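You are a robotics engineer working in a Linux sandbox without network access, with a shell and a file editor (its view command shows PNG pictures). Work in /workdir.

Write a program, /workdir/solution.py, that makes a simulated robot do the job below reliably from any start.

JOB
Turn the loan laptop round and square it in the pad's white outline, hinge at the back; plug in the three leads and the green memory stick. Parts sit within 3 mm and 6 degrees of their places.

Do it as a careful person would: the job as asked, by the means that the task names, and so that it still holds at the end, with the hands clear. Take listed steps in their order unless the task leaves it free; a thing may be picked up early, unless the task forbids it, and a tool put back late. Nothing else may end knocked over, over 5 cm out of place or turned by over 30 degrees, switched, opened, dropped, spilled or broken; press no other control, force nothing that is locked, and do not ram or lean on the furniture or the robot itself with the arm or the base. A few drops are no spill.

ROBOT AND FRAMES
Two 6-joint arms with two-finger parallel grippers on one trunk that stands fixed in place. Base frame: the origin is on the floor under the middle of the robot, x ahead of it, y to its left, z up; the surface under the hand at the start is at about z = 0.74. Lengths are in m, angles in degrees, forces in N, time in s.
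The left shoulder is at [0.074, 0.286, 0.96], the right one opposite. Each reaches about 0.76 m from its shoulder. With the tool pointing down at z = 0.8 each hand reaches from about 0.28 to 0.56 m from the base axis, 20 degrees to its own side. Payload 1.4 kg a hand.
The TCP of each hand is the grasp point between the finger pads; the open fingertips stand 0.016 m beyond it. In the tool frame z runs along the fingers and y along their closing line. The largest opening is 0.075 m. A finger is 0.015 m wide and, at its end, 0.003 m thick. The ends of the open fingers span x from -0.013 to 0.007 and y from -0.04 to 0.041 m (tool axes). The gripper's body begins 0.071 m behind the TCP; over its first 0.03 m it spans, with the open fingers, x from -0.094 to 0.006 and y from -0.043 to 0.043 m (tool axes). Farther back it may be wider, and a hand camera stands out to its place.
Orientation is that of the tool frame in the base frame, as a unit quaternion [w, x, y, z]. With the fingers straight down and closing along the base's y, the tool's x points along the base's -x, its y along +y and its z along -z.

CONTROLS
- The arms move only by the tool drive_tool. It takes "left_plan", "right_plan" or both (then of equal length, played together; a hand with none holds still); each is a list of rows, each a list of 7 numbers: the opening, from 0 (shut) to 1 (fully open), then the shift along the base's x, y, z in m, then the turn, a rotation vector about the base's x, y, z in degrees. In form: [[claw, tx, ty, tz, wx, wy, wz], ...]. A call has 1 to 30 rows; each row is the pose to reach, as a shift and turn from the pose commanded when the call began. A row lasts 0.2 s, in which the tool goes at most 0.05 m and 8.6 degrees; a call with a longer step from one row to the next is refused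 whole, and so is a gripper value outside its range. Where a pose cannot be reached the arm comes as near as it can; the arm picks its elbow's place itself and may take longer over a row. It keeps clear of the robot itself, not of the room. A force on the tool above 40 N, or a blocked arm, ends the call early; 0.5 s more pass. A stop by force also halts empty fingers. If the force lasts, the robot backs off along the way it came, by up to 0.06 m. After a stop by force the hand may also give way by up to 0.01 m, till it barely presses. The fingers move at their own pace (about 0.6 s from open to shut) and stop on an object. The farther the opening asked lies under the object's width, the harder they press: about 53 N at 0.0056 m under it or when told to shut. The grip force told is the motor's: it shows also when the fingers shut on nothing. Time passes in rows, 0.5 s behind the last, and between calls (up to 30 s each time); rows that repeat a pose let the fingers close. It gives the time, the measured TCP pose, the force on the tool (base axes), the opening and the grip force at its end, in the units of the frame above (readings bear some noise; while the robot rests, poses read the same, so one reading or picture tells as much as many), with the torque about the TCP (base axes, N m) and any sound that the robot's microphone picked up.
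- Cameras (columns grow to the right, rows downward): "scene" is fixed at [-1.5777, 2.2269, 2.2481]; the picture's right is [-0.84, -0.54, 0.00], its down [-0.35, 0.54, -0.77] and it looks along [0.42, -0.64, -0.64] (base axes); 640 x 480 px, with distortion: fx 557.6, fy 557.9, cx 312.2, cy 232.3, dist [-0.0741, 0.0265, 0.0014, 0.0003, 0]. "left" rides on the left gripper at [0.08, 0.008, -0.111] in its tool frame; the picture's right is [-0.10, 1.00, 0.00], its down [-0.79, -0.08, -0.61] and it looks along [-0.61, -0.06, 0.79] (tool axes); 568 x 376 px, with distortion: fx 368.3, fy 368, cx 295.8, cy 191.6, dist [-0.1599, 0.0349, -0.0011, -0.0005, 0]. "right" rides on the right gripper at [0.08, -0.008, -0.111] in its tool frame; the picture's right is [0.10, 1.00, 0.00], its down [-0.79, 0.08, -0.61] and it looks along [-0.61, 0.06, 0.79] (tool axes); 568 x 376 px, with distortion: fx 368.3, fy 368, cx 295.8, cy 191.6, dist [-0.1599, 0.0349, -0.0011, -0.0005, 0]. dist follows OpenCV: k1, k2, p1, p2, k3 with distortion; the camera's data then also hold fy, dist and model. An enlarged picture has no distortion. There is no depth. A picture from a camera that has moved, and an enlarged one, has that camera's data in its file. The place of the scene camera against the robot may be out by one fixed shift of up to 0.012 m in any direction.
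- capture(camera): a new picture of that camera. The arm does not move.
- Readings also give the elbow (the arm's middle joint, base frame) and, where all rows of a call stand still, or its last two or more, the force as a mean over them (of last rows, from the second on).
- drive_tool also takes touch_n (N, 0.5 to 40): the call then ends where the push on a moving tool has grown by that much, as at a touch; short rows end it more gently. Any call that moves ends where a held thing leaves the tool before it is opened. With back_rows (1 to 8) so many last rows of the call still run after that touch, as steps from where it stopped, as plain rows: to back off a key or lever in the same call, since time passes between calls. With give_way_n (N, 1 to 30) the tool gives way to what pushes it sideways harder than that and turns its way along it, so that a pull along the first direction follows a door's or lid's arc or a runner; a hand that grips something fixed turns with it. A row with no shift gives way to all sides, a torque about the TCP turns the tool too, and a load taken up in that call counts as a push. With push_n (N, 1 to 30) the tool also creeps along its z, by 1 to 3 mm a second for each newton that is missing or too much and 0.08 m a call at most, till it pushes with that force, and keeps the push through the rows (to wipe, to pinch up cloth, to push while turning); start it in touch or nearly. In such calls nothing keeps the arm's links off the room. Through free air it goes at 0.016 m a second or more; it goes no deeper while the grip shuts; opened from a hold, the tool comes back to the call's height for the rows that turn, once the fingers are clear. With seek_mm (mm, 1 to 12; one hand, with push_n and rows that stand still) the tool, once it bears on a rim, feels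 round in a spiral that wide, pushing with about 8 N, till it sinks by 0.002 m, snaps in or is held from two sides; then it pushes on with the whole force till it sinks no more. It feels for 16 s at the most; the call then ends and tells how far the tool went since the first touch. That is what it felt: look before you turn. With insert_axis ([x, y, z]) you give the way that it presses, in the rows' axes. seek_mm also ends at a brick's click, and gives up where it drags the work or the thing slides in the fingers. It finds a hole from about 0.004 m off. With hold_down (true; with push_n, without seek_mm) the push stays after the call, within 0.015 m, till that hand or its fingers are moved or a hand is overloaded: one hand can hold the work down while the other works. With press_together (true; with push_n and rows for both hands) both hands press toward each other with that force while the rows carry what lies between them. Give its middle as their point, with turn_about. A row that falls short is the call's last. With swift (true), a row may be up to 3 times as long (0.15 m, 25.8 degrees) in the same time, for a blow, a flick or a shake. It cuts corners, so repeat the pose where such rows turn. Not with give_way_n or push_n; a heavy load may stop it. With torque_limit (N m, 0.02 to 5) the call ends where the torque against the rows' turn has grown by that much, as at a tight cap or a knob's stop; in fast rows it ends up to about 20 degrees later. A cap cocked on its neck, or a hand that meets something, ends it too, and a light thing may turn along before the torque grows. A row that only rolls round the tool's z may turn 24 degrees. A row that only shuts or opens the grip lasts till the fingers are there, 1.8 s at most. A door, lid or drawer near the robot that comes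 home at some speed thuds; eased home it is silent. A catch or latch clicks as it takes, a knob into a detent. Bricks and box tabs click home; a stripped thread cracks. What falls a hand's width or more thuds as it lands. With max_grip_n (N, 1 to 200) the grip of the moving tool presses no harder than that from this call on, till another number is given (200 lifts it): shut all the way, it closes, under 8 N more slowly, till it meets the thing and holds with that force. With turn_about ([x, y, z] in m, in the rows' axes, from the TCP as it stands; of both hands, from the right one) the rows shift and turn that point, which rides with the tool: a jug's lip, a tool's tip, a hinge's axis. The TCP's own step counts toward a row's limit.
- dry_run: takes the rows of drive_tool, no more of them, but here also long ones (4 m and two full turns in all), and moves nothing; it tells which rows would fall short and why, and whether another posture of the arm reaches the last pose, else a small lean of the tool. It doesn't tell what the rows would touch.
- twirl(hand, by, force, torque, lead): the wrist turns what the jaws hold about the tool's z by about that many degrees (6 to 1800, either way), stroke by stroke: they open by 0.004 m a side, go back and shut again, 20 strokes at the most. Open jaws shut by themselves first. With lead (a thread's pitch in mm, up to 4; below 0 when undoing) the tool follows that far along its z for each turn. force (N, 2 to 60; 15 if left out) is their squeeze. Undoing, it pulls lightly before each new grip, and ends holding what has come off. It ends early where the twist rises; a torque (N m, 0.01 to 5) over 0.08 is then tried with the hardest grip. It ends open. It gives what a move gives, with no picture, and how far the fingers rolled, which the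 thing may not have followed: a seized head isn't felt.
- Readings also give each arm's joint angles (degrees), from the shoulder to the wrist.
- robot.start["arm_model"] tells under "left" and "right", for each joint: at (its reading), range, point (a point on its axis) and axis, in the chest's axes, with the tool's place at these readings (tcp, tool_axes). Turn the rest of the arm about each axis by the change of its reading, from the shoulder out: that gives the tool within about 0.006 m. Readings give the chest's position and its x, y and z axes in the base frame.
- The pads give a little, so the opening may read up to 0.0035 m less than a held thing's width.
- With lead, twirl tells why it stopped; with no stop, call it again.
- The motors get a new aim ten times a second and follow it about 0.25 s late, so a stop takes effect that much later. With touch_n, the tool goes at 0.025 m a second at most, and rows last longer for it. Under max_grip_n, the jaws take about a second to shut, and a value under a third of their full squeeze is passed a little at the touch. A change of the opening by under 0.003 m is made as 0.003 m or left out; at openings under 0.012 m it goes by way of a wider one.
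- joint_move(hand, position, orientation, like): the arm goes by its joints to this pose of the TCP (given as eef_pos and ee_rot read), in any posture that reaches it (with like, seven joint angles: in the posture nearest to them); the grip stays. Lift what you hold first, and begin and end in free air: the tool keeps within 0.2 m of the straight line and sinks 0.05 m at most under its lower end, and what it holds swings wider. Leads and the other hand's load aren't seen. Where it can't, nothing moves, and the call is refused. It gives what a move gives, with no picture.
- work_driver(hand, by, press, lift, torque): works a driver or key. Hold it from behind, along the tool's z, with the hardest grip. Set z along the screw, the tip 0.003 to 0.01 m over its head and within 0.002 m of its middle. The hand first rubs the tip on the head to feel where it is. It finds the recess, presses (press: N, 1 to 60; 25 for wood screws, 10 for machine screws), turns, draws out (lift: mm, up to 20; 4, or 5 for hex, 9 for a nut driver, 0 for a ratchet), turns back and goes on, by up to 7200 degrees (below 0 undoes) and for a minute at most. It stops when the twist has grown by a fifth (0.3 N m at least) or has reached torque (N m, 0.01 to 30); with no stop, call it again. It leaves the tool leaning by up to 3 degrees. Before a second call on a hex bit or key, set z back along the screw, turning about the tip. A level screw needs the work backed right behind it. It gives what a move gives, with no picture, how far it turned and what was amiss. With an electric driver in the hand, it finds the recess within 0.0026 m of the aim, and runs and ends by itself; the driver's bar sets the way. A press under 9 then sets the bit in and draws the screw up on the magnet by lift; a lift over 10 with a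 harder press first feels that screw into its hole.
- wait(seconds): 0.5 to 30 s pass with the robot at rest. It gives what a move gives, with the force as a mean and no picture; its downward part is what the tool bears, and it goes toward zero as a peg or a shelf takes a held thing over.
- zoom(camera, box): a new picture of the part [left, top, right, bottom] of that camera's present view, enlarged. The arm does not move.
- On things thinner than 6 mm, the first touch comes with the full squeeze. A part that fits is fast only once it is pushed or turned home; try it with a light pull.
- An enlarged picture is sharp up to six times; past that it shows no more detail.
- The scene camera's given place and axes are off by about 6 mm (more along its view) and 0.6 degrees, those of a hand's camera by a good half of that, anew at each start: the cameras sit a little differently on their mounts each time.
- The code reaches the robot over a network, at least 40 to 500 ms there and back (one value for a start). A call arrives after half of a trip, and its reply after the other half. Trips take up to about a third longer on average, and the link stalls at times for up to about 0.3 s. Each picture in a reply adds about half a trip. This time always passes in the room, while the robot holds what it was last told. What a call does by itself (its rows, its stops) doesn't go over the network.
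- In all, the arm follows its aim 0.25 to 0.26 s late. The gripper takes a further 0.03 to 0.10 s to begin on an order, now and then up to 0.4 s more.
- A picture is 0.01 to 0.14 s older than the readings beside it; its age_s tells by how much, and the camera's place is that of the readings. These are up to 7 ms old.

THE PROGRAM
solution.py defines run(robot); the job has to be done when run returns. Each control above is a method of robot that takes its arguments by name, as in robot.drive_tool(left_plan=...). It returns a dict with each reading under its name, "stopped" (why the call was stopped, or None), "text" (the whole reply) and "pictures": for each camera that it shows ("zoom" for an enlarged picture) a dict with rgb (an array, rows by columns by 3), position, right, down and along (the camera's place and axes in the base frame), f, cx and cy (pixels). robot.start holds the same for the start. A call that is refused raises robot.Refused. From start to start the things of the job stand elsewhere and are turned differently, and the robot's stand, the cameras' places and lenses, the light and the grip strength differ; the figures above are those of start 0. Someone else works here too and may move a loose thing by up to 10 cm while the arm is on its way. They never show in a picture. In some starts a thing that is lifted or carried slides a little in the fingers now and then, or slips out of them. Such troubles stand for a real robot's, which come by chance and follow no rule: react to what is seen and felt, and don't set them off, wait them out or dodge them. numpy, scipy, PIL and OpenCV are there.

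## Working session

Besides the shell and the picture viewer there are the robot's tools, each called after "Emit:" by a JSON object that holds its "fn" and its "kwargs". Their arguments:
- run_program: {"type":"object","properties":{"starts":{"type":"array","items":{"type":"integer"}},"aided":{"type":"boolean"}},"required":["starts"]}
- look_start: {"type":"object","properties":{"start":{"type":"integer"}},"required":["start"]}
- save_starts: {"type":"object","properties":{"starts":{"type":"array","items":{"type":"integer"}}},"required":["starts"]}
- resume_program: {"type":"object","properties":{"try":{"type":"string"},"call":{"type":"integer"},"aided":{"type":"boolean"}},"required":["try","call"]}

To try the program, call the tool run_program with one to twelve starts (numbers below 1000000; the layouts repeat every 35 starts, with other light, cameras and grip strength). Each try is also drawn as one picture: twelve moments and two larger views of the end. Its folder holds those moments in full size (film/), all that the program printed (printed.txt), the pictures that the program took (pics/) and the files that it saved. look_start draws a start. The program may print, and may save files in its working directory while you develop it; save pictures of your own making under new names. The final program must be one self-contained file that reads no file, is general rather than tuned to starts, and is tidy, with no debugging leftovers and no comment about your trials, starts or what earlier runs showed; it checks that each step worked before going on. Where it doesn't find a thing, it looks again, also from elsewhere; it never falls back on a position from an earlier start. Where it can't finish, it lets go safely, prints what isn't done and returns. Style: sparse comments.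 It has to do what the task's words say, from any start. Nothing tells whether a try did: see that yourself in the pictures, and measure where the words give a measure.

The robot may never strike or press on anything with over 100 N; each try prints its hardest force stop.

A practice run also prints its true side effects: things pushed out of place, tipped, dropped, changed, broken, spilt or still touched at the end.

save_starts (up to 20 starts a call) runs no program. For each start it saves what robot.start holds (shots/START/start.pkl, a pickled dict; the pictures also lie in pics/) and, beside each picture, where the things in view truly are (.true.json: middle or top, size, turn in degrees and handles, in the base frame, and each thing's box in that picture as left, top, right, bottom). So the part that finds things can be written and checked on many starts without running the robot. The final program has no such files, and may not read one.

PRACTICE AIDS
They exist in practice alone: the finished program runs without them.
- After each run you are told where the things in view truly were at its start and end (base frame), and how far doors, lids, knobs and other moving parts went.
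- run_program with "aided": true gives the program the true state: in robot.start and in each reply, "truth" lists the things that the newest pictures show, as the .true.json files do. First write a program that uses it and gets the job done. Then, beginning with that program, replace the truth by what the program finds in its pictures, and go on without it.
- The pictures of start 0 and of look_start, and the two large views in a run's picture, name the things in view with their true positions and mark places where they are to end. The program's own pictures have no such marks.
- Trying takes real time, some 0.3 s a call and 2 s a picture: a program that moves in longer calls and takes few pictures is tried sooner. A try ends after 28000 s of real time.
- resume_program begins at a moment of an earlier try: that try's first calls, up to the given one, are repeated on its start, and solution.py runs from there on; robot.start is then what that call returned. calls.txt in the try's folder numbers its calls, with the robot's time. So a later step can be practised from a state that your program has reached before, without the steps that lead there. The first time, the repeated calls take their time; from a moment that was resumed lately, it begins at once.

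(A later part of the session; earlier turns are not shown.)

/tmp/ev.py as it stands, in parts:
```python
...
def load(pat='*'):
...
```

```bash
cd /workdir && grep -vE "creep|     fit|held" runs/065_start413/trace.txt | awk '/green memory/{c++} c>=3' | head -120 | cut -c1-170
```

```text
625 ===== green memory stick
SNAP plug_green_3 625
628   look left 0 0 0 lap [-0.6  0.3] -0.6 true (array([-1.,  0.]), -1.0)
632   look right 1 1 0 lap [-0.7  0.1] -0.7 true (array([-1.,  0.]), -1.0)
638 take True 0.017 [ -83.9 -192.8   -0.2] miss [-2.7 -5.2 -5.8]
638 RETAKE green True 0.017 [ -83.9 -192.8   -0.2] (array([ -80.7, -186. ,   11. ]), -8.0, 91)
639    F 4 [-0.7  6.3  1.5] [ 0.2 -3.4  0.1] [ 0.3  2.1 -0.7] []
640    F 6 [-0.6  7.   2. ] [ 0.7 -5.8 -0.7] [1.  3.9 2. ] []
641    F 9 [-0.2  7.7  2.4] [ 0.1 -6.6 -0.9] [0.5 5.4 3.7] []
642    F 12 [-0.2  8.6  3. ] [ 0.5 -9.9 -0.8] [1.6 9.3 5.3] []
643    F 15 [0.2 9.7 3.9] [  0.  -12.5  -2.2] [ 1.  12.   4.7] []
644    F 18 [ 0.3 10.3  4.4] [  0.7 -16.   -0.7] [ 1.2 13.7  5.5] []
645    F 21 [ 0.7 11.1  5. ] [  0.7 -18.2  -1.3] [ 0.5 17.5  7.5] []
646    F 24 [ 1.1 12.   5.6] [  1.2 -20.8  -1.3] [-0.3 19.1  7.3] []
647    F 27 [ 1.4 12.9  6.2] [  0.7 -25.1  -0.7] [ 0.5 22.2  7.2] []
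648    F 0 [-0.6  5.8  1.4] [-1.6 -2.6  0.8] [-0.3  1.6  2. ] []
653   look right 1 1 0 lap [-0.8 -0.1] -0.7 true (array([-1.,  0.]), -1.0)
654 seen_home green False (array([ -80.7, -186. ,   11. ]), -8.0, 91)
659   look right 1 1 0 lap [-0.9  0. ] -0.7 true (array([-1.,  0.]), -1.0)
659 scan [-169.3 -351.2  233.2] 1.0
660 seen_home green False (array([ -80.7, -186. ,   11. ]), -8.0, 91)
665   look right 1 1 0 lap [-1.   0.1] -0.7 true (array([-1.,  0.]), -1.0)
665 scan [-169.  -350.8  233.1] 1.0
666 seen_home green False (array([ -80.7, -186. ,   11. ]), -8.0, 91)
666 TROUBLE
670   look right 1 1 0 lap [-0.9  0.2] -0.7 true (array([-1.,  0.]), -1.0)
673   look right 1 1 0 lap [-0.9  0.2] -0.7 true (array([-1.,  0.]), -1.0)
673 ===== green memory stick
SNAP plug_green_4 673
676   look left 0 0 0 lap [-0.9  0.2] -0.7 true (array([-1.,  0.]), -1.0)
680   look right 1 1 0 lap [-0.9  0. ] -0.9 true (array([-1.,  0.]), -1.0)
686 take True 0.0173 [ -84.6 -191.9   -0.5] miss [-2.4 -4.5 -6.2]
686 RETAKE green True 0.0173 [ -84.6 -191.9   -0.5] (array([ -82.8, -185.9,   11. ]), -9.0, 91)
687    F 4 [-1.5  7.6  1.7] [-0.9 -3.2 -0.2] [ 0.   2.4 -0.5] []
688    F 6 [-1.3  8.2  2.1] [-0.8 -6.2  0. ] [1.4 3.3 0.9] []
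689    F 9 [-1.2  9.1  2.8] [ 0.  -8.3  0.9] [0.7 6.2 2. ] []
690    F 12 [-1.   9.9  3.3] [ -0.9 -11.3   0.2] [0.4 9.  2.5] []
691    F 15 [-0.9 10.9  3.7] [  0.1 -13.7   0. ] [ 1.3 11.4  4.8] []
692    F 18 [-0.4 11.7  4.4] [  0.1 -15.8  -0.7] [ 2.4 15.   6.5] []
693    F 21 [-0.2 12.6  5.2] [ -0.9 -20.8  -0.1] [ 1.  16.8  5.5] []
694    F 24 [ 0.1 13.4  5.8] [ -0.5 -22.1   1. ] [ 0.7 19.8  6.8] []
695 !!! None stopped in row 5 (right hand): the arm was blocked; the commanded pose is now the measured one
699 TROUBLE
710   look right 1 1 0 lap [-11.5 -83.9] 7.3 true (array([-12., -84.]), 7.0)
713   look right 1 1 0 lap [-11.3 -84.1] 7.2 true (array([-12., -84.]), 7.0)
719 stroke left 14 110.2 True
722   look left 1 1 0 lap [101.6 -69.7] -6.0 true (array([101., -70.]), -6.0)
727 stroke left 2 39.0 True
730   look left 1 1 0 lap [129.2 -66.8] 2.5 true (array([129., -67.]), 3.0)
735 stroke left 26 19.5 True
738   look left 1 1 0 lap [138.7 -65.4] -0.7 true (array([138., -67.]), -1.0)
743 stroke left 97 19.5 True
746   look left 1 1 0 lap [134.9 -81.1] -0.6 true (array([134., -81.]), -1.0)
751 stroke left 97 19.5 True
754   look left 1 1 0 lap [132.6 -93.2] -0.5 true (array([132., -93.]), -1.0)
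759 stroke left 97 19.5 True
762   look left 1 1 0 lap [ 130.  -105.6] -0.4 true (array([ 129., -106.]), 0.0)
767 stroke left 97 19.5 True
770   look left 1 1 0 lap [ 127.3 -117.9] -0.5 true (array([ 127., -118.]), 0.0)
775 stroke left 11 19.5 True
778   look left 1 1 0 lap [ 139.6 -116.1] -0.2 true (array([ 139., -116.]), 0.0)
783 stroke left 11 19.5 True
786   look left 1 1 0 lap [ 155.8 -113.2] 0.7 true (array([ 155., -114.]), 1.0)
791 stroke left 14 19.5 True
794   look left 1 1 0 lap [ 166.9 -111. ] 0.5 true (array([ 166., -111.]), 1.0)
799 stroke left 14 19.5 True
802   look left 1 1 0 lap [ 178.  -108.8] 0.5 true (array([ 178., -109.]), 1.0)
807 stroke left 14 19.5 True
810   look left 1 1 0 lap [ 182.5 -107.4] 1.1 true (array([ 182., -107.]), 2.0)
815 stroke left 14 19.5 True
818   look left 1 1 0 lap [ 182.  -107.3] 1.3 true (array([ 182., -107.]), 2.0)
823 stroke left 14 19.5 True
826   look left 1 1 0 lap [ 182.3 -107.3] 1.3 true (array([ 182., -107.]), 2.0)
831 stroke left 26 19.5 True
834   look left 1 1 0 lap [ 178.8 -108.1] 2.7 true (array([ 182., -107.]), 1.0)
839 stroke left 26 19.5 True
842   look left 1 1 0 lap [ 180.7 -106.5] 2.1 true (array([ 182., -107.]), 1.0)
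847 stroke left 26 19.5 True
850   look left 1 1 0 lap [ 179.8 -106.6] 2.5 true (array([ 182., -107.]), 1.0)
855 stroke left 26 19.5 True
858   look left 1 1 0 lap [ 180.3 -106.4] 2.2 true (array([ 182., -107.]), 1.0)
863 stroke left 26 19.5 True
866   look left 1 1 0 lap [ 179.9 -106.3] 2.5 true (array([ 182., -107.]), 1.0)
871 stroke left 26 19.5 True
874   look left 1 1 0 lap [ 180.1 -106.3] 2.3 true (array([ 182., -107.]), 1.0)
879 stroke left 26 19.5 True
882   look left 1 1 0 lap [ 180.2 -106.2] 2.3 true (array([ 182., -107.]), 1.0)
887 stroke left 26 19.5 True
890   look left 1 1 0 lap [ 180.5 -106.1] 2.3 true (array([ 182., -107.]), 1.0)
895 stroke left 26 19.5 True
898   look left 1 1 0 lap [ 179.8 -106.2] 2.5 true (array([ 182., -107.]), 1.0)
903 stroke left 26 19.5 True
906   look left 1 1 0 lap [ 180.2 -106.2] 2.3 true (array([ 182., -107.]), 1.0)
911 stroke left 26 19.5 True
914   look left 1 1 0 lap [ 180.5 -106.1] 2.3 true (array([ 182., -107.]), 1.0)
919 stroke left 26 19.5 True
922   look left 1 1 0 lap [ 179.6 -106.2] 2.5 true (array([ 182., -107.]), 1.0)
927 stroke left 26 19.5 True
930   look left 1 1 0 lap [ 180.9 -105.9] 2.2 true (array([ 182., -107.]), 1.0)
935 stroke left 26 19.5 True
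938   look left 1 1 0 lap [ 179.8 -106.1] 2.5 true (array([ 182., -107.]), 1.0)
943 stroke left 26 19.5 True
946   look left 1 1 0 lap [ 181.  -106.1] 2.0 true (array([ 182., -107.]), 1.0)
951 stroke left 26 19.5 True
954   look left 1 1 0 lap [ 180.4 -106.2] 2.2 true (array([ 182., -107.]), 1.0)
959 stroke left 26 19.5 True
962   look left 1 1 0 lap [ 180.2 -106. ] 2.3 true (array([ 182., -107.]), 1.0)
967 stroke left 26 19.5 True
970   look left 1 1 0 lap [ 180.2 -106.1] 2.3 true (array([ 182., -107.]), 1.0)
975 stroke left 26 19.5 True
978   look left 1 1 0 lap [ 180.  -106.2] 2.2 true (array([ 182., -107.]), 1.0)
983 stroke left 26 19.5 True
986   look left 1 1 0 lap [ 180.3 -106.1] 2.2 true (array([ 182., -107.]), 1.0)
991 stroke left 26 19.5 True
994   look left 1 1 0 lap [ 180.5 -106. ] 2.1 true (array([ 182., -107.]), 1.0)
994 TROUBLE
998   look right 1 1 0 lap [ 180.5 -106. ] 2.1 true (array([ 182., -107.]), 1.0)
1004 stroke left 26 19.5 True
1007   look left 1 1 0 lap [ 180.1 -106.1] 2.3 true (array([ 182., -107.]), 1.0)
1012 stroke left 26 19.5 True
```

```bash
cd /workdir && cat src/e_push.py
```

```text
def slide(pose, twist, length):
    """The laptop's pose after a push of this length; the twist is in its own frame."""
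    turn = twist[..., 2] * length
    way, angle = length * np.sinc(turn / (2 * np.pi)), pose[..., 2] + turn / 2
    cos, sin = np.cos(angle) * way, np.sin(angle) * way
    x, y = twist[..., 0], twist[..., 1]
    return pose + np.stack([cos * x - sin * y, sin * x + cos * y, turn], -1)


def carried(pose, P):
    """Points of the laptop, seen from above, for many poses at once."""
    cos, sin = np.cos(pose[..., 2]), np.sin(pose[..., 2])
    return pose[..., :2] + np.stack([cos * P[..., 0] - sin * P[..., 1], sin * P[..., 0] + cos * P[..., 1]], -1)


def misfit(pose):
    return norm(pose[..., :2], axis=-1) + 0.2 * np.abs(wrap(pose[..., 2]))


class Pusher:
    """Moves the laptop by pushing at its sides with shut fingers."""

    GYRATION, FRICTION, HEIGHT, STAND_OFF = 0.155, 5.5, 0.0065, 0.016
    TILTS = (0.13, 0.2, 0.35, 0.47, 0.53, 0.585, 0.635), (-15, -3, 0, 11, 21, 32, 42)
    POSTURES = (), (0, 6), (1, 6), (1, 12)
    APPROACH, RETREAT = ((0.012, 0.045), (0.012, 0.022), (0.012, 0)), ((0.012, 0.002), (0.016, 0.02), (0.016, 0.05))

    def __init__(self, eyes):
        self.eyes, self.body, self.world = eyes, eyes.body, eyes.world
        rows = []
        for axis, sign, share, slant in itertools.product((0, 1), (-1, 1), np.linspace(-1, 1, 9), (0, -0.2, 0.2)):
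            out = sign * np.eye(3)[axis]
            contact = out * HALF[axis] + np.eye(3)[1 - axis] * share * (HALF[1 - axis] - 0.028)
            force = rz(slant) @ -out
            spin = np.cross(contact, force)[2] / self.GYRATION ** 2
            speed = -(force + spin * np.cross(EZ, contact)) @ out
            rows.append((contact, out, force * self.FRICTION / np.hypot(1, spin * self.GYRATION),
                         np.r_[force[:2], spin] / speed, np.full(3, abs(slant))))
        self.contact, self.out, self.force, self.twist, slants = np.array(rows).transpose(1, 0, 2)
        self.slanted, self.effort = slants[:, 0] > 0, 1.15

    def strain(self, arm, tip):
        """How far the arm has to stretch to these places; infinite where the hand may not go."""
        base = tip + self.world.x[:2]
        r = norm(base - arm.points[0, :2], axis=-1)
        clear = (base[..., 0] > np.interp(r, (0.17, 0.25), (0.203, 0.183))) & (arm.side * base[..., 1] > -0.16)
        clear &= (tip[..., 0] < 0.2) & (tip[..., 1] > -0.235)
        return np.where(clear & (r > self.TILTS[0][0]) & (r < self.TILTS[0][-1]), r, np.inf)

    def remaining(self, pose):
        """How much pushing is left; near the trunk the fingers have no room, and the laptop has to be walked out."""
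        return misfit(pose) + 8 * np.maximum(min(0.318 - self.world.x[0], -0.0015) - pose[..., 0], 0)

    def plan(self, pose, barred, depth=4, width=40):
        """The first stroke (arm, contact, length) of the best series that a beam search finds."""
        poses, costs, firsts, best = pose[None], np.zeros(1), None, (np.inf, None)
        fee = min(0.07 * self.remaining(pose), 0.012)
        plugged = np.any([part.home & (norm((self.contact - part.port)[:, :2], axis=1) < 0.02)
                          for part in self.world.parts], 0)
        for _ in range(depth):
            lengths = np.minimum(self.remaining(poses), 0.13)[:, None, None] * [0.15, 0.3, 0.45, 0.6, 0.8, 1.0, 1.2]
            start = poses[:, None, None]
            end, half = (slide(start, self.twist[:, None], lengths * share) for share in (1, 0.5))
            tips = (carried(start, (self.contact + self.STAND_OFF * self.out)[:, None]),
                    carried(end, self.contact[:, None]))
            strains = np.array([np.maximum(*(self.strain(arm, tip) for tip in tips)) for arm in self.body.arms])
            strains[:, :, plugged] = np.inf
            if firsts is None:
                for arm, contact in barred:
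                    strains[self.body.arms.index(arm), :, norm(self.contact - contact, axis=1) < 0.01] = np.inf
            cost = costs[:, None, None] + fee + lengths * (0.15 + 0.06 * self.slanted[:, None] + 0.3 * np.maximum(
                strains.min(0).clip(0, 1) - 0.55, 0)) + 3 * (self.trespass(half) + self.trespass(end))
            cost[np.isinf(strains.min(0))] = np.inf
            total = (cost + self.remaining(end)).ravel()
            order = np.argsort(total)[:8 * width]
            cells = np.round(end.reshape(-1, 3)[order] * [1, 1, 0.2] / min(0.12 * self.remaining(pose), 0.02))
            order = order[np.sort(np.unique(cells, axis=0, return_index=True)[1])][:width]
            order = order[np.isfinite(total[order])]
            if not len(order):
                break
            n, k, m = np.unravel_index(order, cost.shape)
            firsts = ([firsts[i] for i in n] if firsts else
                      [(self.body.arms[strains[:, 0, i, j].argmin()], i, lengths[0, 0, j]) for i, j in zip(k, m)])
            poses, costs = end[n, k, m], cost[n, k, m]
            best = min(best, (total[order[0]], firsts[0]), key=lambda item: item[0])
        if best[1] is None:
            raise Trouble('no side of the laptop is in reach')
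        return best[1]

    @staticmethod
    def trespass(pose):
        """How far the laptop would stand toward the leaflet, the plugs or the table's edges."""
        cos, sin = np.abs(np.cos(pose[..., 2])), np.abs(np.sin(pose[..., 2]))
        x, y, a, b = pose[..., 0], pose[..., 1], HALF[0] * cos + HALF[1] * sin, HALF[0] * sin + HALF[1] * cos
        return sum(np.maximum(over, 0) for over in (x + a - 0.235, -0.215 - y + b, -0.225 - x + a, y + b - 0.44))

    def hand_at(self, arm, tip, turn=0, lean=-90):
        """Tool axes for working at this place: in the arm's own plane, leaning out as far as it needs.

        To clear the trunk, the hand can turn straight ahead (turn: a share) and lean away (lean: degrees at least).
        """
        way = self.world.to_base(tip)[:2] - arm.points[0, :2]
        heading = np.arctan2(way[1], way[0])
        R = facing(heading, np.interp(norm(way), *self.TILTS) * DEG) @ rz(turn * heading)
        return about(EY, max(lean * DEG + np.arcsin(R[0, 2]), 0)) @ R

    def touching(self, arm, k, start, posture, length, gap=0.0, rise=0.0):
        """Joint angles with the fingers at contact k after a push of this length, and the force for sliding on."""
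        pose = slide(start, self.twist[k], length)
        contact, out = from_laptop(pose, self.contact[k]), rz(pose[2]) @ self.out[k]
        R = self.hand_at(arm, contact + self.STAND_OFF * out, *posture)
        flank = (FINGER @ R.T @ -out).max()
        tip = contact + (gap + flank) * out + (self.HEIGHT + rise) * EZ
        force = rz(pose[2]) @ self.force[k] - 0.6 * norm(self.force[k]) * max(R[:, 2] @ out, 0) * EZ
        return self.world.reach(arm, tip, R), force

    def course(self, arm, k, length):
        """The course of a push (as a function like touching) in the first posture that has room for it, or None."""
        for posture in self.POSTURES:
            along = functools.partial(self.touching, arm, k, self.world.laptop, posture)
            with contextlib.suppress(Trouble):
                down = [along(0, *place)[0] for place in self.APPROACH]
                up = [along(length, *place)[0] for place in self.RETREAT]
                pushing = [q + arm.load(share * self.effort * force, q)
                           for q, force in map(along, np.linspace(0, length + 0.005, 4)) for share in (0.6, 1.3)]
                if self.body.can_go(arm, *down, down[2] + arm.lead(down[2], down[2] - down[1]), *pushing, *up):
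                    return along
        return None

    def stroke(self, arm, k, length):
        """Carry out one push; tells whether the hand could go there."""
        body, world, pose = self.body, self.world, self.world.laptop
        self.eyes.rest(self.eyes.other(arm))
        arm.claw = 0.0
        along = self.course(arm, k, length)
        if along is None:
            return False
        self.eyes.travel(arm, *(along(0, *place)[0] for place in self.APPROACH))
        if world.tip(arm)[2] > LID - 0.006:
            return True
        q, force = along(0, gap=-0.002)
        body.play({arm: arm.ramp(q + arm.lead(q, q - arm.q) + arm.load(0.35 * force), 3)}, hold=2)
        if length > 0.02 or misfit(slide(pose, self.twist[k], length)) > 0.06:
            length = self.sweep(arm, k, pose, along, length - 0.003)
        else:
            length = self.nudge(arm, k, pose, force, length)
        body.go(arm, *(along(length, *place)[0] for place in self.RETREAT), hold=0)
        world.expect_laptop(slide(pose, self.twist[k], length), 0.001 + 0.12 * length)
        return True

    def sweep(self, arm, k, pose, along, length):
        """Slide the laptop along in one move, and learn what force that takes; gives how far it went."""
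        path = [along(s) for s in np.r_[np.linspace(0, length, 3 + int(length / 0.01)), length + 0.008]]
        aims = [q + arm.load(self.effort * force, q) + arm.lead(q, ahead - q)
                for (q, force), (ahead, _) in zip(path, path[1:])]
        self.body.play({arm: arm.ramp(aims[0], 2) + aims[1:]}, hold=1)
        end = slide(pose, self.twist[k], length)
        short = (self.world.tip(arm) - self.world.tip(arm, path[-2][0])) @ rz(end[2]) @ self.out[k]
        if self.world.tip(arm)[2] < LID - 0.008:
            self.effort = np.clip(self.effort + np.clip(12 * short, -0.1, 0.1), 0.9, 1.8)
        return length - np.clip(short, -0.02, 0.03)

    def nudge(self, arm, k, pose, force, length):
        """Tap the laptop along in steps that shrink toward the end; gives how far it went."""
        inward = rz(pose[2]) @ -self.out[k]
        way = rz(pose[2]) @ (self.twist[k] * [1, 1, 0] + self.twist[k, 2] * np.cross(EZ, self.contact[k]))
        rest, start, gone, strength = arm.aim, None, 0.0, 0.6 * self.effort
        for _ in range(45):
            aim = rest + arm.step(gone * way)
            self.body.play({arm: [aim + arm.load(strength * force), aim]}, hold=1, swift=True)
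            start = self.world.tip(arm) if start is None else start
            step = (self.world.tip(arm) - start) @ inward - gone
            gone += step
            left = length - gone
            if left < max(0.0003, 0.4 * step):
                break
            pace, share = 0.2 if left > 0.004 else 0.12, step / left
            strength += pace if share < 0.1 else pace / 3 if share < 0.3 else -0.2 if share > 0.8 else 0
            strength = min(strength, 2.4 * self.effort, 15 / norm(force))
        return gone

    def squared(self, within):
        pose = self.world.laptop
        return norm(pose[:2]) < within and abs(pose[2]) < within / 0.14

    def push(self):
        """Make the best stroke that a hand can reach; gives that hand's arm."""
        barred = []
        for _ in range(20):
            arm, k, length = self.plan(self.world.laptop, barred)
            if self.stroke(arm, k, length):
                return arm
            barred.append((arm, self.contact[k]))
        raise Trouble('no side of the laptop is in reach')

    def square(self):
        """Push until the laptop stands in the outline."""
        for _ in range(35):
            if self.squared(0.0012):
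                return
            self.eyes.survey(self.push(), max(0.001, 0.05 * misfit(self.world.laptop)))
        raise Trouble('the laptop would not settle in the outline')
```

```bash
cd /workdir && for s in 0 1 27 413; do echo "--- $s"; grep -E "RETAKE|seen_home|snap'|take True|!!!" runs/065_start$s/trace.txt | sed -E 's/\[[^]]*\] \[[^]]*\] \[.snap.*/SNAP/; s/array//; s/  +/ /g' | grep -v RETAKE | head -${N:-52} | cut -c1-100; done
```

```text
--- 0
116 take True 0.0121 [ 148.3 -338.9 -0.1] miss [ 1.1 -1.1 1.4]
145 seen_home black False (([ 92., -182., 9.]), 18.0, 94)
151 seen_home black False (([ 92., -182., 9.]), 18.0, 94)
157 seen_home black False (([ 92., -182., 9.]), 18.0, 94)
175 take True 0.0121 [ 89.1 -186.4 -1.2] miss [-1.4 -0.8 -5.2]
191 seen_home black False (([ 89., -179., 9.]), 16.0, 94)
197 seen_home black False (([ 89., -179., 9.]), 16.0, 94)
203 seen_home black False (([ 89., -179., 9.]), 16.0, 94)
221 take True 0.0123 [ 88.3 -187.2 -1.3] miss [-1.7 -2.1 -5.3]
237 seen_home black False (([ 88., -179., 10.]), 13.0, 94)
243 seen_home black False (([ 88., -179., 10.]), 13.0, 94)
249 seen_home black False (([ 88., -179., 10.]), 13.0, 94)
267 take True 0.0123 [ 87.7 -185.6 -1.1] miss [-1.1 -1.2 -4.9]
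283 seen_home black False (([ 88., -179., 10.]), 10.0, 94)
289 seen_home black False (([ 88., -179., 10.]), 10.0, 94)
295 seen_home black False (([ 88., -179., 10.]), 10.0, 94)
313 take True 0.0123 [ 87.2 -185.8 -1.3] miss [-0.9 -1.7 -5.2]
329 seen_home black False (([ 87., -179., 10.]), 9.0, 93)
335 seen_home black False (([ 87., -179., 10.]), 9.0, 93)
341 seen_home black False (([ 87., -179., 10.]), 9.0, 93)
365 take True 0.0141 [ 83.3 -303.9 -2.9] miss [ 0.4 -1.3 -1.2]
391 seen_home yellow False (([ 34.1, -181.5, 11. ]), 5.0, 90)
397 seen_home yellow False (([ 34.1, -181.5, 11. ]), 5.0, 90)
403 seen_home yellow False (([ 34.1, -181.5, 11. ]), 5.0, 90)
421 take True 0.0143 [ 32.1 -188.2 -0.9] miss [-1.9 -2.1 -5.3]
437 seen_home yellow False (([ 33.1, -178.5, 11. ]), 4.0, 90)
443 seen_home yellow False (([ 33.1, -178.5, 11. ]), 4.0, 90)
449 seen_home yellow False (([ 33.1, -178.5, 11. ]), 4.0, 90)
467 take True 0.0143 [ 32.3 -184.6 -1. ] miss [-0.8 -1.4 -5.4]
476 F 27 [-2.4 24.4 5.3] SNAP
483 seen_home yellow True (([ 33.1, -175.5, 11. ]), 3.0, 90)
502 take True 0.013 [ -11.7 -348.2 -2.6] miss [ 0.1 -0.7 -0.9]
531 seen_home white False (([ -19.1, -181.3, 9. ]), 2.0, 95)
537 seen_home white False (([ -19.1, -181.3, 9. ]), 2.0, 95)
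543 seen_home white False (([ -19.1, -181.3, 9. ]), 2.0, 95)
561 take True 0.0132 [ -22.2 -189.9 -0.2] miss [-3.4 -2.9 -5.4]
566 F 15 [-2.8 10.8 3.1] SNAP
577 seen_home white True (([ -21.1, -176.3, 9. ]), 3.0, 95)
596 take True 0.0169 [-121.1 -361.9 -1.9] miss [-0.5 -0.8 -1.3]
625 seen_home green False (([ -74.1, -190. , 11. ]), -1.0, 90)
631 seen_home green False (([ -74.1, -190. , 11. ]), -1.0, 90)
637 seen_home green False (([ -74.1, -190. , 11. ]), -1.0, 90)
655 take True 0.0172 [ -74.8 -195.8 0.3] miss [-0.4 -4.9 -5. ]
661 F 18 [-1.2 14.8 4.6] SNAP
671 seen_home green True (([ -76., -184., 11.]), 0.0, 91)
681 seen_home yellow True (([ 29.1, -176.5, 11. ]), 2.0, 90)
682 seen_home white False (([ -22.2, -177.3, 10. ]), 5.0, 92)
683 seen_home green True (([ -76., -184., 11.]), 0.0, 91)
689 seen_home white False (([ -22.2, -177.3, 10. ]), 5.0, 92)
706 take True 0.0132 [ -22.3 -185.7 -0.2] miss [-0.6 -3.5 -5.8]
722 seen_home white True (([ -22.2, -177.3, 10. ]), 5.0, 92)
746 seen_home yellow True (([ 31.1, -176.5, 11. ]), 2.0, 90)
--- 1
113 take True 0.0122 [ 102.4 -321.3 -1.4] miss [-0.7 -1.6 0.7]
140 seen_home black False (([ 87., -183., 9.]), 7.0, 95)
146 seen_home black False (([ 87., -183., 9.]), 7.0, 95)
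152 seen_home black False (([ 87., -183., 9.]), 7.0, 95)
170 take True 0.0122 [ 86.5 -186.5 -0.6] miss [-0.8 -1. -4.7]
186 seen_home black False (([ 87., -180., 9.]), 9.0, 95)
192 seen_home black False (([ 87., -180., 9.]), 9.0, 95)
198 seen_home black False (([ 87., -180., 9.]), 9.0, 95)
216 take True 0.0122 [ 86.4 -186.2 -0.7] miss [-0.7 -1.3 -4.5]
232 seen_home black False (([ 86., -180., 10.]), 7.0, 93)
238 seen_home black False (([ 86., -180., 10.]), 7.0, 93)
244 seen_home black False (([ 86., -180., 10.]), 7.0, 93)
262 take True 0.0122 [ 85.5 -186.7 -0.5] miss [-1. -1.2 -4.5]
278 seen_home black False (([ 85., -180., 10.]), 4.0, 93)
284 seen_home black False (([ 85., -180., 10.]), 4.0, 93)
290 seen_home black False (([ 85., -180., 10.]), 4.0, 93)
308 take True 0.0122 [ 84.5 -185.8 -0.6] miss [-0.7 -0.9 -4.4]
314 F 18 [-2.2 16.4 4.4] SNAP
324 seen_home black True (([ 84., -176., 10.]), 3.0, 93)
343 take True 0.0141 [ 11.5 -286.5 -2.1] miss [ 0.3 -1.4 -0.3]
370 seen_home yellow False (([ 31. , -181.5, 11. ]), 0.0, 90)
376 seen_home yellow False (([ 31. , -181.5, 11. ]), 0.0, 90)
382 seen_home yellow False (([ 31. , -181.5, 11. ]), 0.0, 90)
400 take True 0.0141 [ 30.9 -188.4 -0.5] miss [ 0.2 -2.7 -4.9]
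406 F 18 [-2.5 21. 4.8] SNAP
416 seen_home yellow True (([ 30. , -176.5, 11. ]), 0.0, 91)
435 take True 0.0131 [ -23.9 -287.1 -2.6] miss [-0.3 -0.8 -0.7]
465 seen_home white False (([ -21. , -180.2, 11. ]), 0.0, 90)
471 seen_home white False (([ -21. , -180.2, 11. ]), 0.0, 90)
477 seen_home white False (([ -21. , -180.2, 11. ]), 0.0, 90)
495 take True 0.0131 [ -22.2 -189.5 -0.1] miss [-0.6 -4.3 -5.7]
500 F 15 [-1. 10.2 3.9] SNAP
511 seen_home white True (([ -23. , -176.2, 11. ]), 0.0, 91)
538 take True 0.017 [ -64.6 -372.9 -2. ] miss [ 0.5 -0.9 -0.3]
567 seen_home green False (([ -75.1, -189. , 11. ]), -1.0, 90)
573 seen_home green False (([ -75.1, -189. , 11. ]), -1.0, 90)
579 seen_home green False (([ -75.1, -189. , 11. ]), -1.0, 90)
597 take True 0.0173 [ -75.1 -192.9 0.5] miss [ 0.3 -4.2 -4.9]
604 F 21 [-0.3 16.2 7. ] SNAP
613 seen_home green True (([ -75.1, -185. , 11. ]), -1.0, 90)
626 seen_home black True (([ 83., -179., 11.]), 3.0, 91)
627 seen_home yellow True (([ 29. , -178.5, 11. ]), 0.0, 90)
628 seen_home white True (([ -23. , -178.2, 11. ]), 0.0, 91)
629 seen_home green True (([ -75.1, -185. , 11. ]), -1.0, 90)
--- 27
161 take True 0.0122 [ 138.5 -278.3 -0.9] miss [-7.6 -0.3 -0.2]
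189 seen_home black False (([ 86., -182., 11.]), 7.0, 90)
195 seen_home black False (([ 86., -182., 11.]), 7.0, 90)
201 seen_home black False (([ 86., -182., 11.]), 7.0, 90)
221 take True 0.0122 [ 85.6 -189. 1.5] miss [-0.6 -2.2 -3. ]
229 F 24 [-4. 21.4 3.9] SNAP
239 seen_home black True (([ 84., -177., 11.]), 4.0, 91)
258 take True 0.0142 [ 12.6 -338. -1.9] miss [ 0.3 -0.8 0.4]
284 seen_home yellow False (([ 31. , -182.5, 11. ]), 0.0, 90)
290 seen_home yellow False (([ 31. , -182.5, 11. ]), 0.0, 90)
296 seen_home yellow False (([ 31. , -182.5, 11. ]), 0.0, 90)
314 take True 0.0142 [ 30.3 -187.7 -0.6] miss [ 0.1 -1.7 -4.8]
320 F 18 [-2.9 22.4 3.7] SNAP
330 seen_home yellow True (([ 30. , -176.5, 11. ]), 1.0, 90)
349 take True 0.0129 [ -22.3 -298.7 -2.3] miss [ 0.5 -1. -0.6]
380 seen_home white False (([ -22. , -181.3, 11. ]), 0.0, 91)
386 seen_home white False (([ -22. , -181.3, 11. ]), 0.0, 91)
392 seen_home white False (([ -22. , -181.3, 11. ]), 0.0, 91)
410 take True 0.0132 [ -24.6 -189.8 -0.5] miss [-2.8 -3.5 -5.9]
415 F 15 [-4.6 12.1 2.9] SNAP
426 seen_home white True (([ -25.1, -176.3, 10. ]), 2.0, 93)
445 take True 0.0172 [ -60.1 -299. -2.2] miss [-1.5 -0.2 -1. ]
474 seen_home green False (([ -78.1, -189. , 11. ]), -1.0, 90)
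480 seen_home green False (([ -78.1, -189. , 11. ]), -1.0, 90)
486 seen_home green False (([ -78.1, -189. , 11. ]), -1.0, 90)
519 take True 0.0172 [ -76.7 -194.6 -0.2] miss [-1.2 -2.3 -5.6]
525 F 18 [-2.1 13.5 4.7] SNAP
535 seen_home green False (([ -76.3, -185. , 10. ]), -3.0, 92)
541 seen_home green True (([ -76.3, -185. , 10. ]), -3.0, 92)
554 seen_home black True (([ 82., -178., 11.]), 3.0, 91)
555 seen_home yellow True (([ 29. , -176.5, 11. ]), 0.0, 90)
556 seen_home white True (([ -22.1, -177.3, 10. ]), 4.0, 92)
557 seen_home green True (([ -76.3, -185. , 10. ]), -3.0, 92)
--- 413
86 take True 0.012 [ 83.6 -324.3 -1.5] miss [-0.7 -0.7 0.4]
114 seen_home black False (([ 83., -184., 9.]), 1.0, 95)
120 seen_home black False (([ 83., -184., 9.]), 1.0, 95)
126 seen_home black False (([ 83., -184., 9.]), 1.0, 95)
145 take True 0.0122 [ 78.2 -191.6 0.2] miss [-4.9 -3.5 -4.1]
163 seen_home black False (([ 91., -199., 7.]), -11.0, 90)
169 seen_home black False (([ 91., -199., 7.]), -11.0, 90)
175 seen_home black False (([ 91., -199., 7.]), -11.0, 90)
229 take True 0.0121 [ 89.9 -199.3 -0.4] miss [-0.1 -1.7 0.3]
265 F 15 [ 0.6 19.1 3.1] SNAP
276 seen_home black True (([ 84., -176., 11.]), 1.0, 90)
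295 take True 0.014 [ 45.4 -304.8 -2.1] miss [-0.4 -1.2 -0.5]
324 seen_home yellow False (([ 33.1, -182.5, 11. ]), 4.0, 90)
330 seen_home yellow False (([ 33.1, -182.5, 11. ]), 4.0, 90)
336 seen_home yellow False (([ 33.1, -182.5, 11. ]), 4.0, 90)
353 take True 0.0143 [ 30.9 -188.7 -0.2] miss [-1.7 -1.6 -4.6]
369 seen_home yellow False (([ 33.1, -180.5, 11. ]), 3.0, 90)
375 seen_home yellow False (([ 33.1, -180.5, 11. ]), 3.0, 90)
381 seen_home yellow False (([ 33.1, -180.5, 11. ]), 3.0, 90)
398 take True 0.0143 [ 30.4 -188.2 2.9] miss [-1.7 -3. -1.6]
414 seen_home yellow True (([ 32.1, -178.5, 11. ]), 3.0, 90)
433 take True 0.013 [ -16. -291.3 -2.2] miss [-0.1 -0.4 -1.3]
466 seen_home white False (([ -20. , -180.3, 11. ]), 1.0, 89)
472 seen_home white False (([ -20. , -180.3, 11. ]), 1.0, 89)
478 seen_home white False (([ -20. , -180.3, 11. ]), 1.0, 89)
495 take True 0.0132 [ -24.3 -188.9 -0.6] miss [-3.3 -3.7 -6.3]
500 F 15 [-3.6 12.3 3.9] SNAP
511 seen_home white True (([ -22. , -176.3, 11. ]), 1.0, 90)
530 take True 0.017 [-155.2 -320.4 -2.3] miss [-0.9 -2. 0.2]
561 seen_home green False (([ -77.8, -189.9, 11. ]), -9.0, 90)
567 seen_home green False (([ -77.8, -189.9, 11. ]), -9.0, 90)
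573 seen_home green False (([ -77.8, -189.9, 11. ]), -9.0, 90)
590 take True 0.0173 [ -82.3 -195.4 -0.3] miss [-3.1 -4.2 -6.2]
606 seen_home green False (([ -79.7, -186. , 11. ]), -8.0, 91)
612 seen_home green False (([ -79.7, -186. , 11. ]), -8.0, 91)
618 seen_home green False (([ -79.7, -186. , 11. ]), -8.0, 91)
638 take True 0.017 [ -83.9 -192.8 -0.2] miss [-2.7 -5.2 -5.8]
654 seen_home green False (([ -80.7, -186. , 11. ]), -8.0, 91)
660 seen_home green False (([ -80.7, -186. , 11. ]), -8.0, 91)
666 seen_home green False (([ -80.7, -186. , 11. ]), -8.0, 91)
686 take True 0.0173 [ -84.6 -191.9 -0.5] miss [-2.4 -4.5 -6.2]
695 !!! None stopped in row 5 (right hand): the arm was blocked; the commanded pose is now the measu
```

```bash
cd /workdir && sed -n 74,330p src/a_arm.py
```

```text
class Arm:
    """One soft arm, commanded joint by joint: q is where it reads, aim is what it was last told."""

    def __init__(self, robot, hand):
        self.robot, self.hand = robot, hand
        self.side = 1 if hand == 'left' else -1
        model, chest = robot.start['arm_model'][hand], np.array(robot.start['chest position'])
        self.used = [i for i, a in enumerate(model['axis']) if norm(a) > 0.5]
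        self.zero = np.array(model['at'])[self.used] * DEG
        self.limits = np.array(model['range'])[self.used] * DEG
        self.points = np.array(model['point'])[self.used] + chest
        self.axes = unit(np.array(model['axis'])[self.used])
        self.tcp = np.array(model['tcp']) + chest
        self.tool = rmat(rvec(np.array(model['tool_axes']).T))
        tcp, R, _, P = self.chain(np.array([0, 0, 90, 90, 90, 0]) * DEG)
        self.shoulder, self.upper, self.fore = P[1], P[2] - P[1], P[3] - P[2]
        self.drop = P[3, 2] - P[4, 2]
        self.wrist = (np.array([P[3, 0], P[3, 1], P[4, 2]]) - tcp) @ R
        self.read(robot.start)
        self.mount = self.mounting(robot.start['pictures'][hand])
        self.aim, self.claw, self.extra = self.q.copy(), min(1.0, self.gap / OPENING), np.zeros((2, 6))

    def chain(self, q):
        """Base-frame TCP, tool axes, Jacobian and joint places."""
        R, t, axes, points = np.eye(3), np.zeros(3), [], []
        for axis, point, angle in zip(self.axes, self.points, q - self.zero):
            axes.append(R @ axis)
            points.append(R @ point + t)
            turn = about(axis, angle)
            t, R = t + R @ (point - turn @ point), R @ turn
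        tcp, axes, points = R @ self.tcp + t, np.array(axes), np.array(points)
        return tcp, R @ self.tool, np.vstack([np.cross(axes, tcp - points).T, axes.T]), points

    def solve(self, p, R):
        """Joint angles for base-frame poses, and their least distance from a limit (below 0: out of reach)."""
        w = p + R @ self.wrist - self.points[0]
        heading = np.arctan2(w[..., 1], w[..., 0])
        out = np.stack([np.cos(heading), np.sin(heading), 0 * heading], -1)
        across = np.cross(EZ, out)
        z = R[..., 2]
        pitch = np.arctan2((z * out).sum(-1), z[..., 2]) % (2 * np.pi)
        r = norm(w[..., :2], axis=-1) - (self.shoulder - self.points[0])[0] - self.drop * np.sin(pitch)
        h = w[..., 2] + (self.points[0] - self.shoulder)[2] - self.drop * np.cos(pitch)
        a, b = norm(self.upper), norm(self.fore)
        cos = (r * r + h * h - a * a - b * b) / (2 * a * b)
        bend = np.arccos(np.clip(cos, -1, 1))
        lift = np.arctan2(r, h) - np.arctan2(b * np.sin(bend), a + b * np.cos(bend))
        elbow = bend + np.arctan2(self.fore[2], self.fore[0])
        hinge = np.cos(pitch)[..., None] * out - np.sin(pitch)[..., None] * EZ
        roll = np.arctan2((R[..., 1] * hinge).sum(-1), (R[..., 0] * hinge).sum(-1))
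        lean = np.arcsin(np.clip((z * across).sum(-1), -1, 1))
        q = np.stack([-self.side * heading, lift, elbow, pitch - lift - elbow,
                      np.pi / 2 + self.side * lean, self.side * roll], -1)
        margin = np.minimum(q - self.limits[:, 0], self.limits[:, 1] - q).min(-1)
        return q, np.minimum(margin, np.where(cos < 1, bend - 15 * DEG, -cos))

    def read(self, reply):
        self.q = np.array(reply[self.hand + '_joint angles'])[self.used] * DEG
        self.gap = reply[self.hand + '_finger_gap']
        axes = Rotation.from_quat(np.roll(reply[self.hand + '_ee_rot'], -1)).as_matrix()
        self.refine(reply[self.hand + '_eef_pos'], axes)

    def refine(self, told_tcp, told_axes):
        """Bring the joint angles into line with a reading of the tool's pose."""
        tcp, R, J, _ = self.chain(self.q)
        weight = np.repeat([1 / 1e-4, 1 / 1.2e-3], 3)
        error, J = np.r_[told_tcp - tcp, rvec(told_axes @ R.T)] * weight, J * weight[:, None]
        self.q = self.q + np.linalg.solve(J.T @ J + np.eye(6) / 7e-4 ** 2, J.T @ error)

    def mounting(self, picture):
        return compose(inverse(self.chain(self.q)[:2]), camera_of(picture))

    def catch_up(self, picture):
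        """The soft joints may creep on after a move; the camera's place tells how far."""
        if norm(self.mounting(picture)[0] - self.mount[0]) > 0.0005:
            self.refine(*compose(camera_of(picture), inverse(self.mount)))

    def rows(self, aims):
        p0, R0 = self.chain(self.aim)[:2]
        poses = [self.chain(aim)[:2] for aim in aims]
        return [[self.claw, *map(float, p - p0), *map(float, rvec(R @ R0.T) / DEG)] for p, R in poses]

    def ramp(self, goal, least=1, start=None):
        start = self.aim if start is None else start
        speed = np.maximum(*(np.abs(self.chain(q)[2] @ (goal - start)) for q in (goal, start)))
        n = max(least, int(np.ceil(max(norm(speed[:3]) / 0.035, norm(speed[3:]) / (7 * DEG)))))
        return [start + (goal - start) * k / n for k in range(1, n + 1)]

    def load(self, force, q=None, point=FINGERTIP):
        """The lead that the aim needs for this point of the tool to press with this force."""
        _, R, J, _ = self.chain(self.q if q is None else q)
        return J.T @ np.r_[force, np.cross(R @ point, force)] / STIFFNESS

    def lag(self, q):
        """How far friction holds each joint back; the shoulder's grows with its load."""
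        return LAG + np.eye(6)[1] * 0.7 * DEG * max(np.sin(q[1]), 0)

    def lead(self, q, way):
        """How far the aim has to be ahead of joints that come to q this way."""
        return (0.92 * self.lag(q) + np.where(way > 0, *self.extra)) * np.clip(way / SLACK, -1, 1)

    def learn(self, q, way):
        """Adapt the lead to how far the joints stopped short of q."""
        short = np.clip(way / SLACK, -1, 1) * np.clip(q - self.q, -0.6 * DEG, 0.6 * DEG)
        self.extra = np.clip(self.extra + 0.6 * short * [way > 0, way < 0], -0.6 * LAG, DEG)

    def step(self, shift):
        """The joints' turn that shifts the tool by a little."""
        return np.linalg.solve(self.chain(self.q)[2], np.r_[shift, 0, 0, 0])


class Body:
    """Both arms, and the calls that move them."""

    def __init__(self, robot):
        self.robot = robot
        self.left, self.right = self.arms = [Arm(robot, hand) for hand in ('left', 'right')]
        self.reply, self.snapped = robot.start, False

    def take(self, reply):
        self.reply = reply
        self.snapped |= 'snap' in reply.get('heard', '')
        for arm in self.arms:
            arm.read(reply)

    def anchor(self, arm, q):
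        """Go to q by an absolute move, after which the aim is known."""
        p, R = arm.chain(q)[:2]
        like = np.zeros(7)
        like[arm.used] = q / DEG
        turn = np.roll(Rotation.from_matrix(R).as_quat(), 1)
        self.take(self.robot.joint_move(hand=arm.hand, position=p.tolist(), orientation=turn.tolist(),
                                        like=like.tolist()))
        arm.aim = q.copy()

    def play(self, plans, hold=0, **options):
        """Play lists of aims for one arm or both."""
        length = max(map(len, plans.values())) + hold
        plans = {arm: aims + aims[-1:] * (length - len(aims)) for arm, aims in plans.items()}
        for k in range(0, length, 30):
            self.take(self.robot.drive_tool(**{arm.hand + '_plan': arm.rows(aims[k:k + 30])
                                               for arm, aims in plans.items()}, **options))
            for arm, aims in plans.items():
                arm.aim = aims[k:k + 30][-1].copy()
            why = self.reply['stopped'] or next((key for key in self.reply if 'out of reach' in key), None)
            if why:
                for arm in plans:
                    self.recover(arm)
                raise Trouble(f'a move ended early: {why}')

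    def recover(self, arm):
        """After a move that was cut short, get clear of the trunk and make the aim known again."""
        shift = lambda *way: {arm.hand + '_plan': [[arm.claw, *way, 0, 0, 0]]}
        for _ in range(5):
            if "robot's body" not in self.robot.dry_run(**shift(0, 0, 0.04))['text']:
                with contextlib.suppress(self.robot.Refused):
                    return self.anchor(arm, np.clip(arm.q, arm.limits[:, 0] + 0.5 * DEG, arm.limits[:, 1] - 0.5 * DEG))
            self.take(self.robot.drive_tool(**shift(0.01, 0, 0.012)))

    def can_go(self, arm, *path):
        return 'every row is in reach' in self.robot.dry_run(**{arm.hand + '_plan': arm.rows(path)})

    def go(self, arm, *path, hold=2):
        aims = [arm.aim]
        for q in path[:-1]:
            aims += arm.ramp(q, start=aims[-1])
        last = path[-1] + arm.lead(path[-1], path[-1] - (path[-2] if len(path) > 1 else arm.q))
        self.play({arm: aims[1:] + arm.ramp(last, start=aims[-1])}, hold)

    def grip(self, arm, width, hold=3):
        arm.claw = width / OPENING
        self.play({arm: [arm.aim]}, hold)
```

```bash
cd /workdir && sed -n 693,706p runs/065_start413/calls.txt | cut -c1-200; cat > /tmp/lag.py <<'EOF'
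import pickle,numpy as np,glob,re
np.set_printoptions(precision=1,suppress=True,linewidth=200)
log=pickle.load(open('/workdir/runs/065_start413/log.pkl','rb'))
for i in range(686,706):
    n,kw,r=log[i]
    if 'right_eef_pos' in r: print(i,n,np.array(kw['right_plan'][-1][1:4])*1000 if 'right_plan' in kw else '',np.array(r['right_eef_pos'])*1000,r['right_wrist_force'],r['right_joint angles'])
print(log[695][2]['text'][:300])
EOF
python3 /tmp/lag.py; grep -l "MISS" runs/0[3-6]*/trace.txt | tr '\n' ' '; rm runs/065_start413/log.pkl
```

```text
693 1042.3 s drive_tool
694 1044.1 s drive_tool
695 1046.4 s drive_tool
696 1046.8 s dry_run
697 1047.9 s joint_move
698 1048.2 s dry_run
699 1049.2 s joint_move
700 1050.8 s drive_tool
701 1053.0 s drive_tool
702 1054.6 s drive_tool
703 1055.9 s drive_tool
704 1057.8 s drive_tool
705 1059.5 s drive_tool
706 1061.0 s drive_tool
686 drive_tool [0. 0. 0.] [343.6  48.7 756.6] [0.4, -0.1, 4.0] [47.2, 39.1, 0.0, 111.1, -0.4, 72.2, -31.4]
687 drive_tool [10.3 32.3 27.2] [342.7  51.2 757.3] [-0.9, -3.2, -0.2] [47.4, 39.1, 0.0, 111.0, -0.6, 72.0, -31.3]
688 drive_tool [ 0.8 14.5  9.4] [342.8  51.8 757.6] [-0.8, -6.2, 0.0] [47.4, 39.1, 0.0, 111.0, -0.8, 72.0, -31.3]
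689 drive_tool [ 2.  18.2 14. ] [343.1  52.7 758.1] [0.0, -8.3, 0.9] [47.5, 39.1, 0.0, 111.0, -0.9, 71.9, -31.3]
690 drive_tool [ 1.1 17.7 15.3] [343.3  53.6 758.4] [-0.9, -11.3, 0.2] [47.5, 39.1, 0.0, 111.0, -1.1, 71.8, -31.3]
691 drive_tool [ 0.1 16.8 16. ] [343.4  54.5 758.6] [0.1, -13.7, 0.0] [47.5, 39.1, 0.0, 110.9, -1.3, 71.8, -31.2]
692 drive_tool [-1.  16.1 16.8] [343.9  55.3 759.1] [0.1, -15.8, -0.7] [47.5, 39.1, 0.0, 110.9, -1.6, 71.7, -31.2]
693 drive_tool [-1.8 14.8 17.6] [344.2  56.2 759.8] [-0.9, -20.8, -0.1] [47.6, 39.1, 0.0, 110.9, -1.7, 71.6, -31.2]
694 drive_tool [-3.  14.  18.5] [344.5  57.1 760.2] [-0.5, -22.1, 1.0] [47.6, 39.1, 0.0, 110.9, -2.0, 71.6, -31.1]
695 drive_tool [-3.9 12.9 18.7] [342.4  52.2 757.9] [-0.5, -3.0, 2.2] [47.5, 39.0, 0.0, 111.1, -0.8, 71.9, -31.8]
697 joint_move  [342.8  50.1 756.8] [0.5, -0.6, -0.1] [47.4, 39.1, 0.0, 111.1, -0.6, 72.0, -31.9]
699 joint_move  [342.6  50.2 756.8] [0.5, -0.9, 0.8] [47.4, 39.1, 0.0, 111.1, -0.6, 72.0, -31.9]
700 drive_tool [  9.7 -21.3   5.5] [352.9  31.3 757.5] [0.7, 2.6, -4.0] [43.9, 39.2, 0.0, 109.2, 5.9, 67.4, -44.0]
701 drive_tool [  6.7 -84.3 -13.2] [363.2 -45.9 755.7] [1.4, 2.2, 0.7] [33.2, 34.9, 0.0, 117.2, 9.0, 61.7, -56.1]
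702 drive_tool [ -3.   -4.4 -12. ] [363.4 -46.2 754. ] [0.0, 0.5, 4.7] [32.7, 35.1, 0.0, 117.6, 8.0, 60.4, -56.7]
703 drive_tool [ 7.7 11.7 15.9] [363.2 -45.  754.5] [0.1, -0.4, 0.5] [32.8, 35.1, 0.0, 117.6, 7.9, 60.3, -56.6]
704 drive_tool [0. 0. 0.] [363.5 -45.3 754.5] [0.0, 0.3, -1.2] [32.7, 35.1, 0.0, 117.6, 7.9, 60.3, -56.6]
705 drive_tool [ 4.5  3.6 49.8] [365.9 -44.3 797.3] [-0.5, -0.4, -1.1] [32.6, 28.4, 0.0, 116.0, 15.6, 60.2, -56.8]
clock: 1046.4
left_eef_pos: [0.3462, 0.4142, 0.7627]
left_ee_rot: [0.002, -0.167, 0.982, 0.09]
left_wrist_force: [0.0, 0.6, 1.3]
left_mean force: [0.07, 22.52, 7.57]
left_torque: [-0.03, 0.01, 0.02]
left_finger_gap: 0.0
left_gripper_force: 38.6
left_joint angles: [-16.6, 33.6, 0.0, 115.0, 29.9, 100.
runs/030_start131/trace.txt runs/030_start43/trace.txt runs/030_start68/trace.txt runs/030_start70/trace.txt runs/030_start77/trace.txt runs/030_start95/trace.txt runs/030_start96/trace.txt runs/031_start131/trace.txt runs/031_start77/trace.txt runs/031_start96/trace.txt runs/033_start131/trace.txt runs/033_start166/trace.txt runs/036_start236/trace.txt runs/036_start96/trace.txt runs/044_start131/trace.txt runs/044_start312/trace.txt runs/044_start315/trace.txt runs/044_start318/trace.txt runs/045_start324/trace.txt runs/045_start325/trace.txt runs/063_start26/trace.txt runs/064_start0/trace.txt runs/064_start1/trace.txt runs/064_start27/trace.txt runs/064_start413/trace.txt runs/065_start0/trace.txt runs/065_start1/trace.txt runs/065_start27/trace.txt runs/065_start413/trace.txt 
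```

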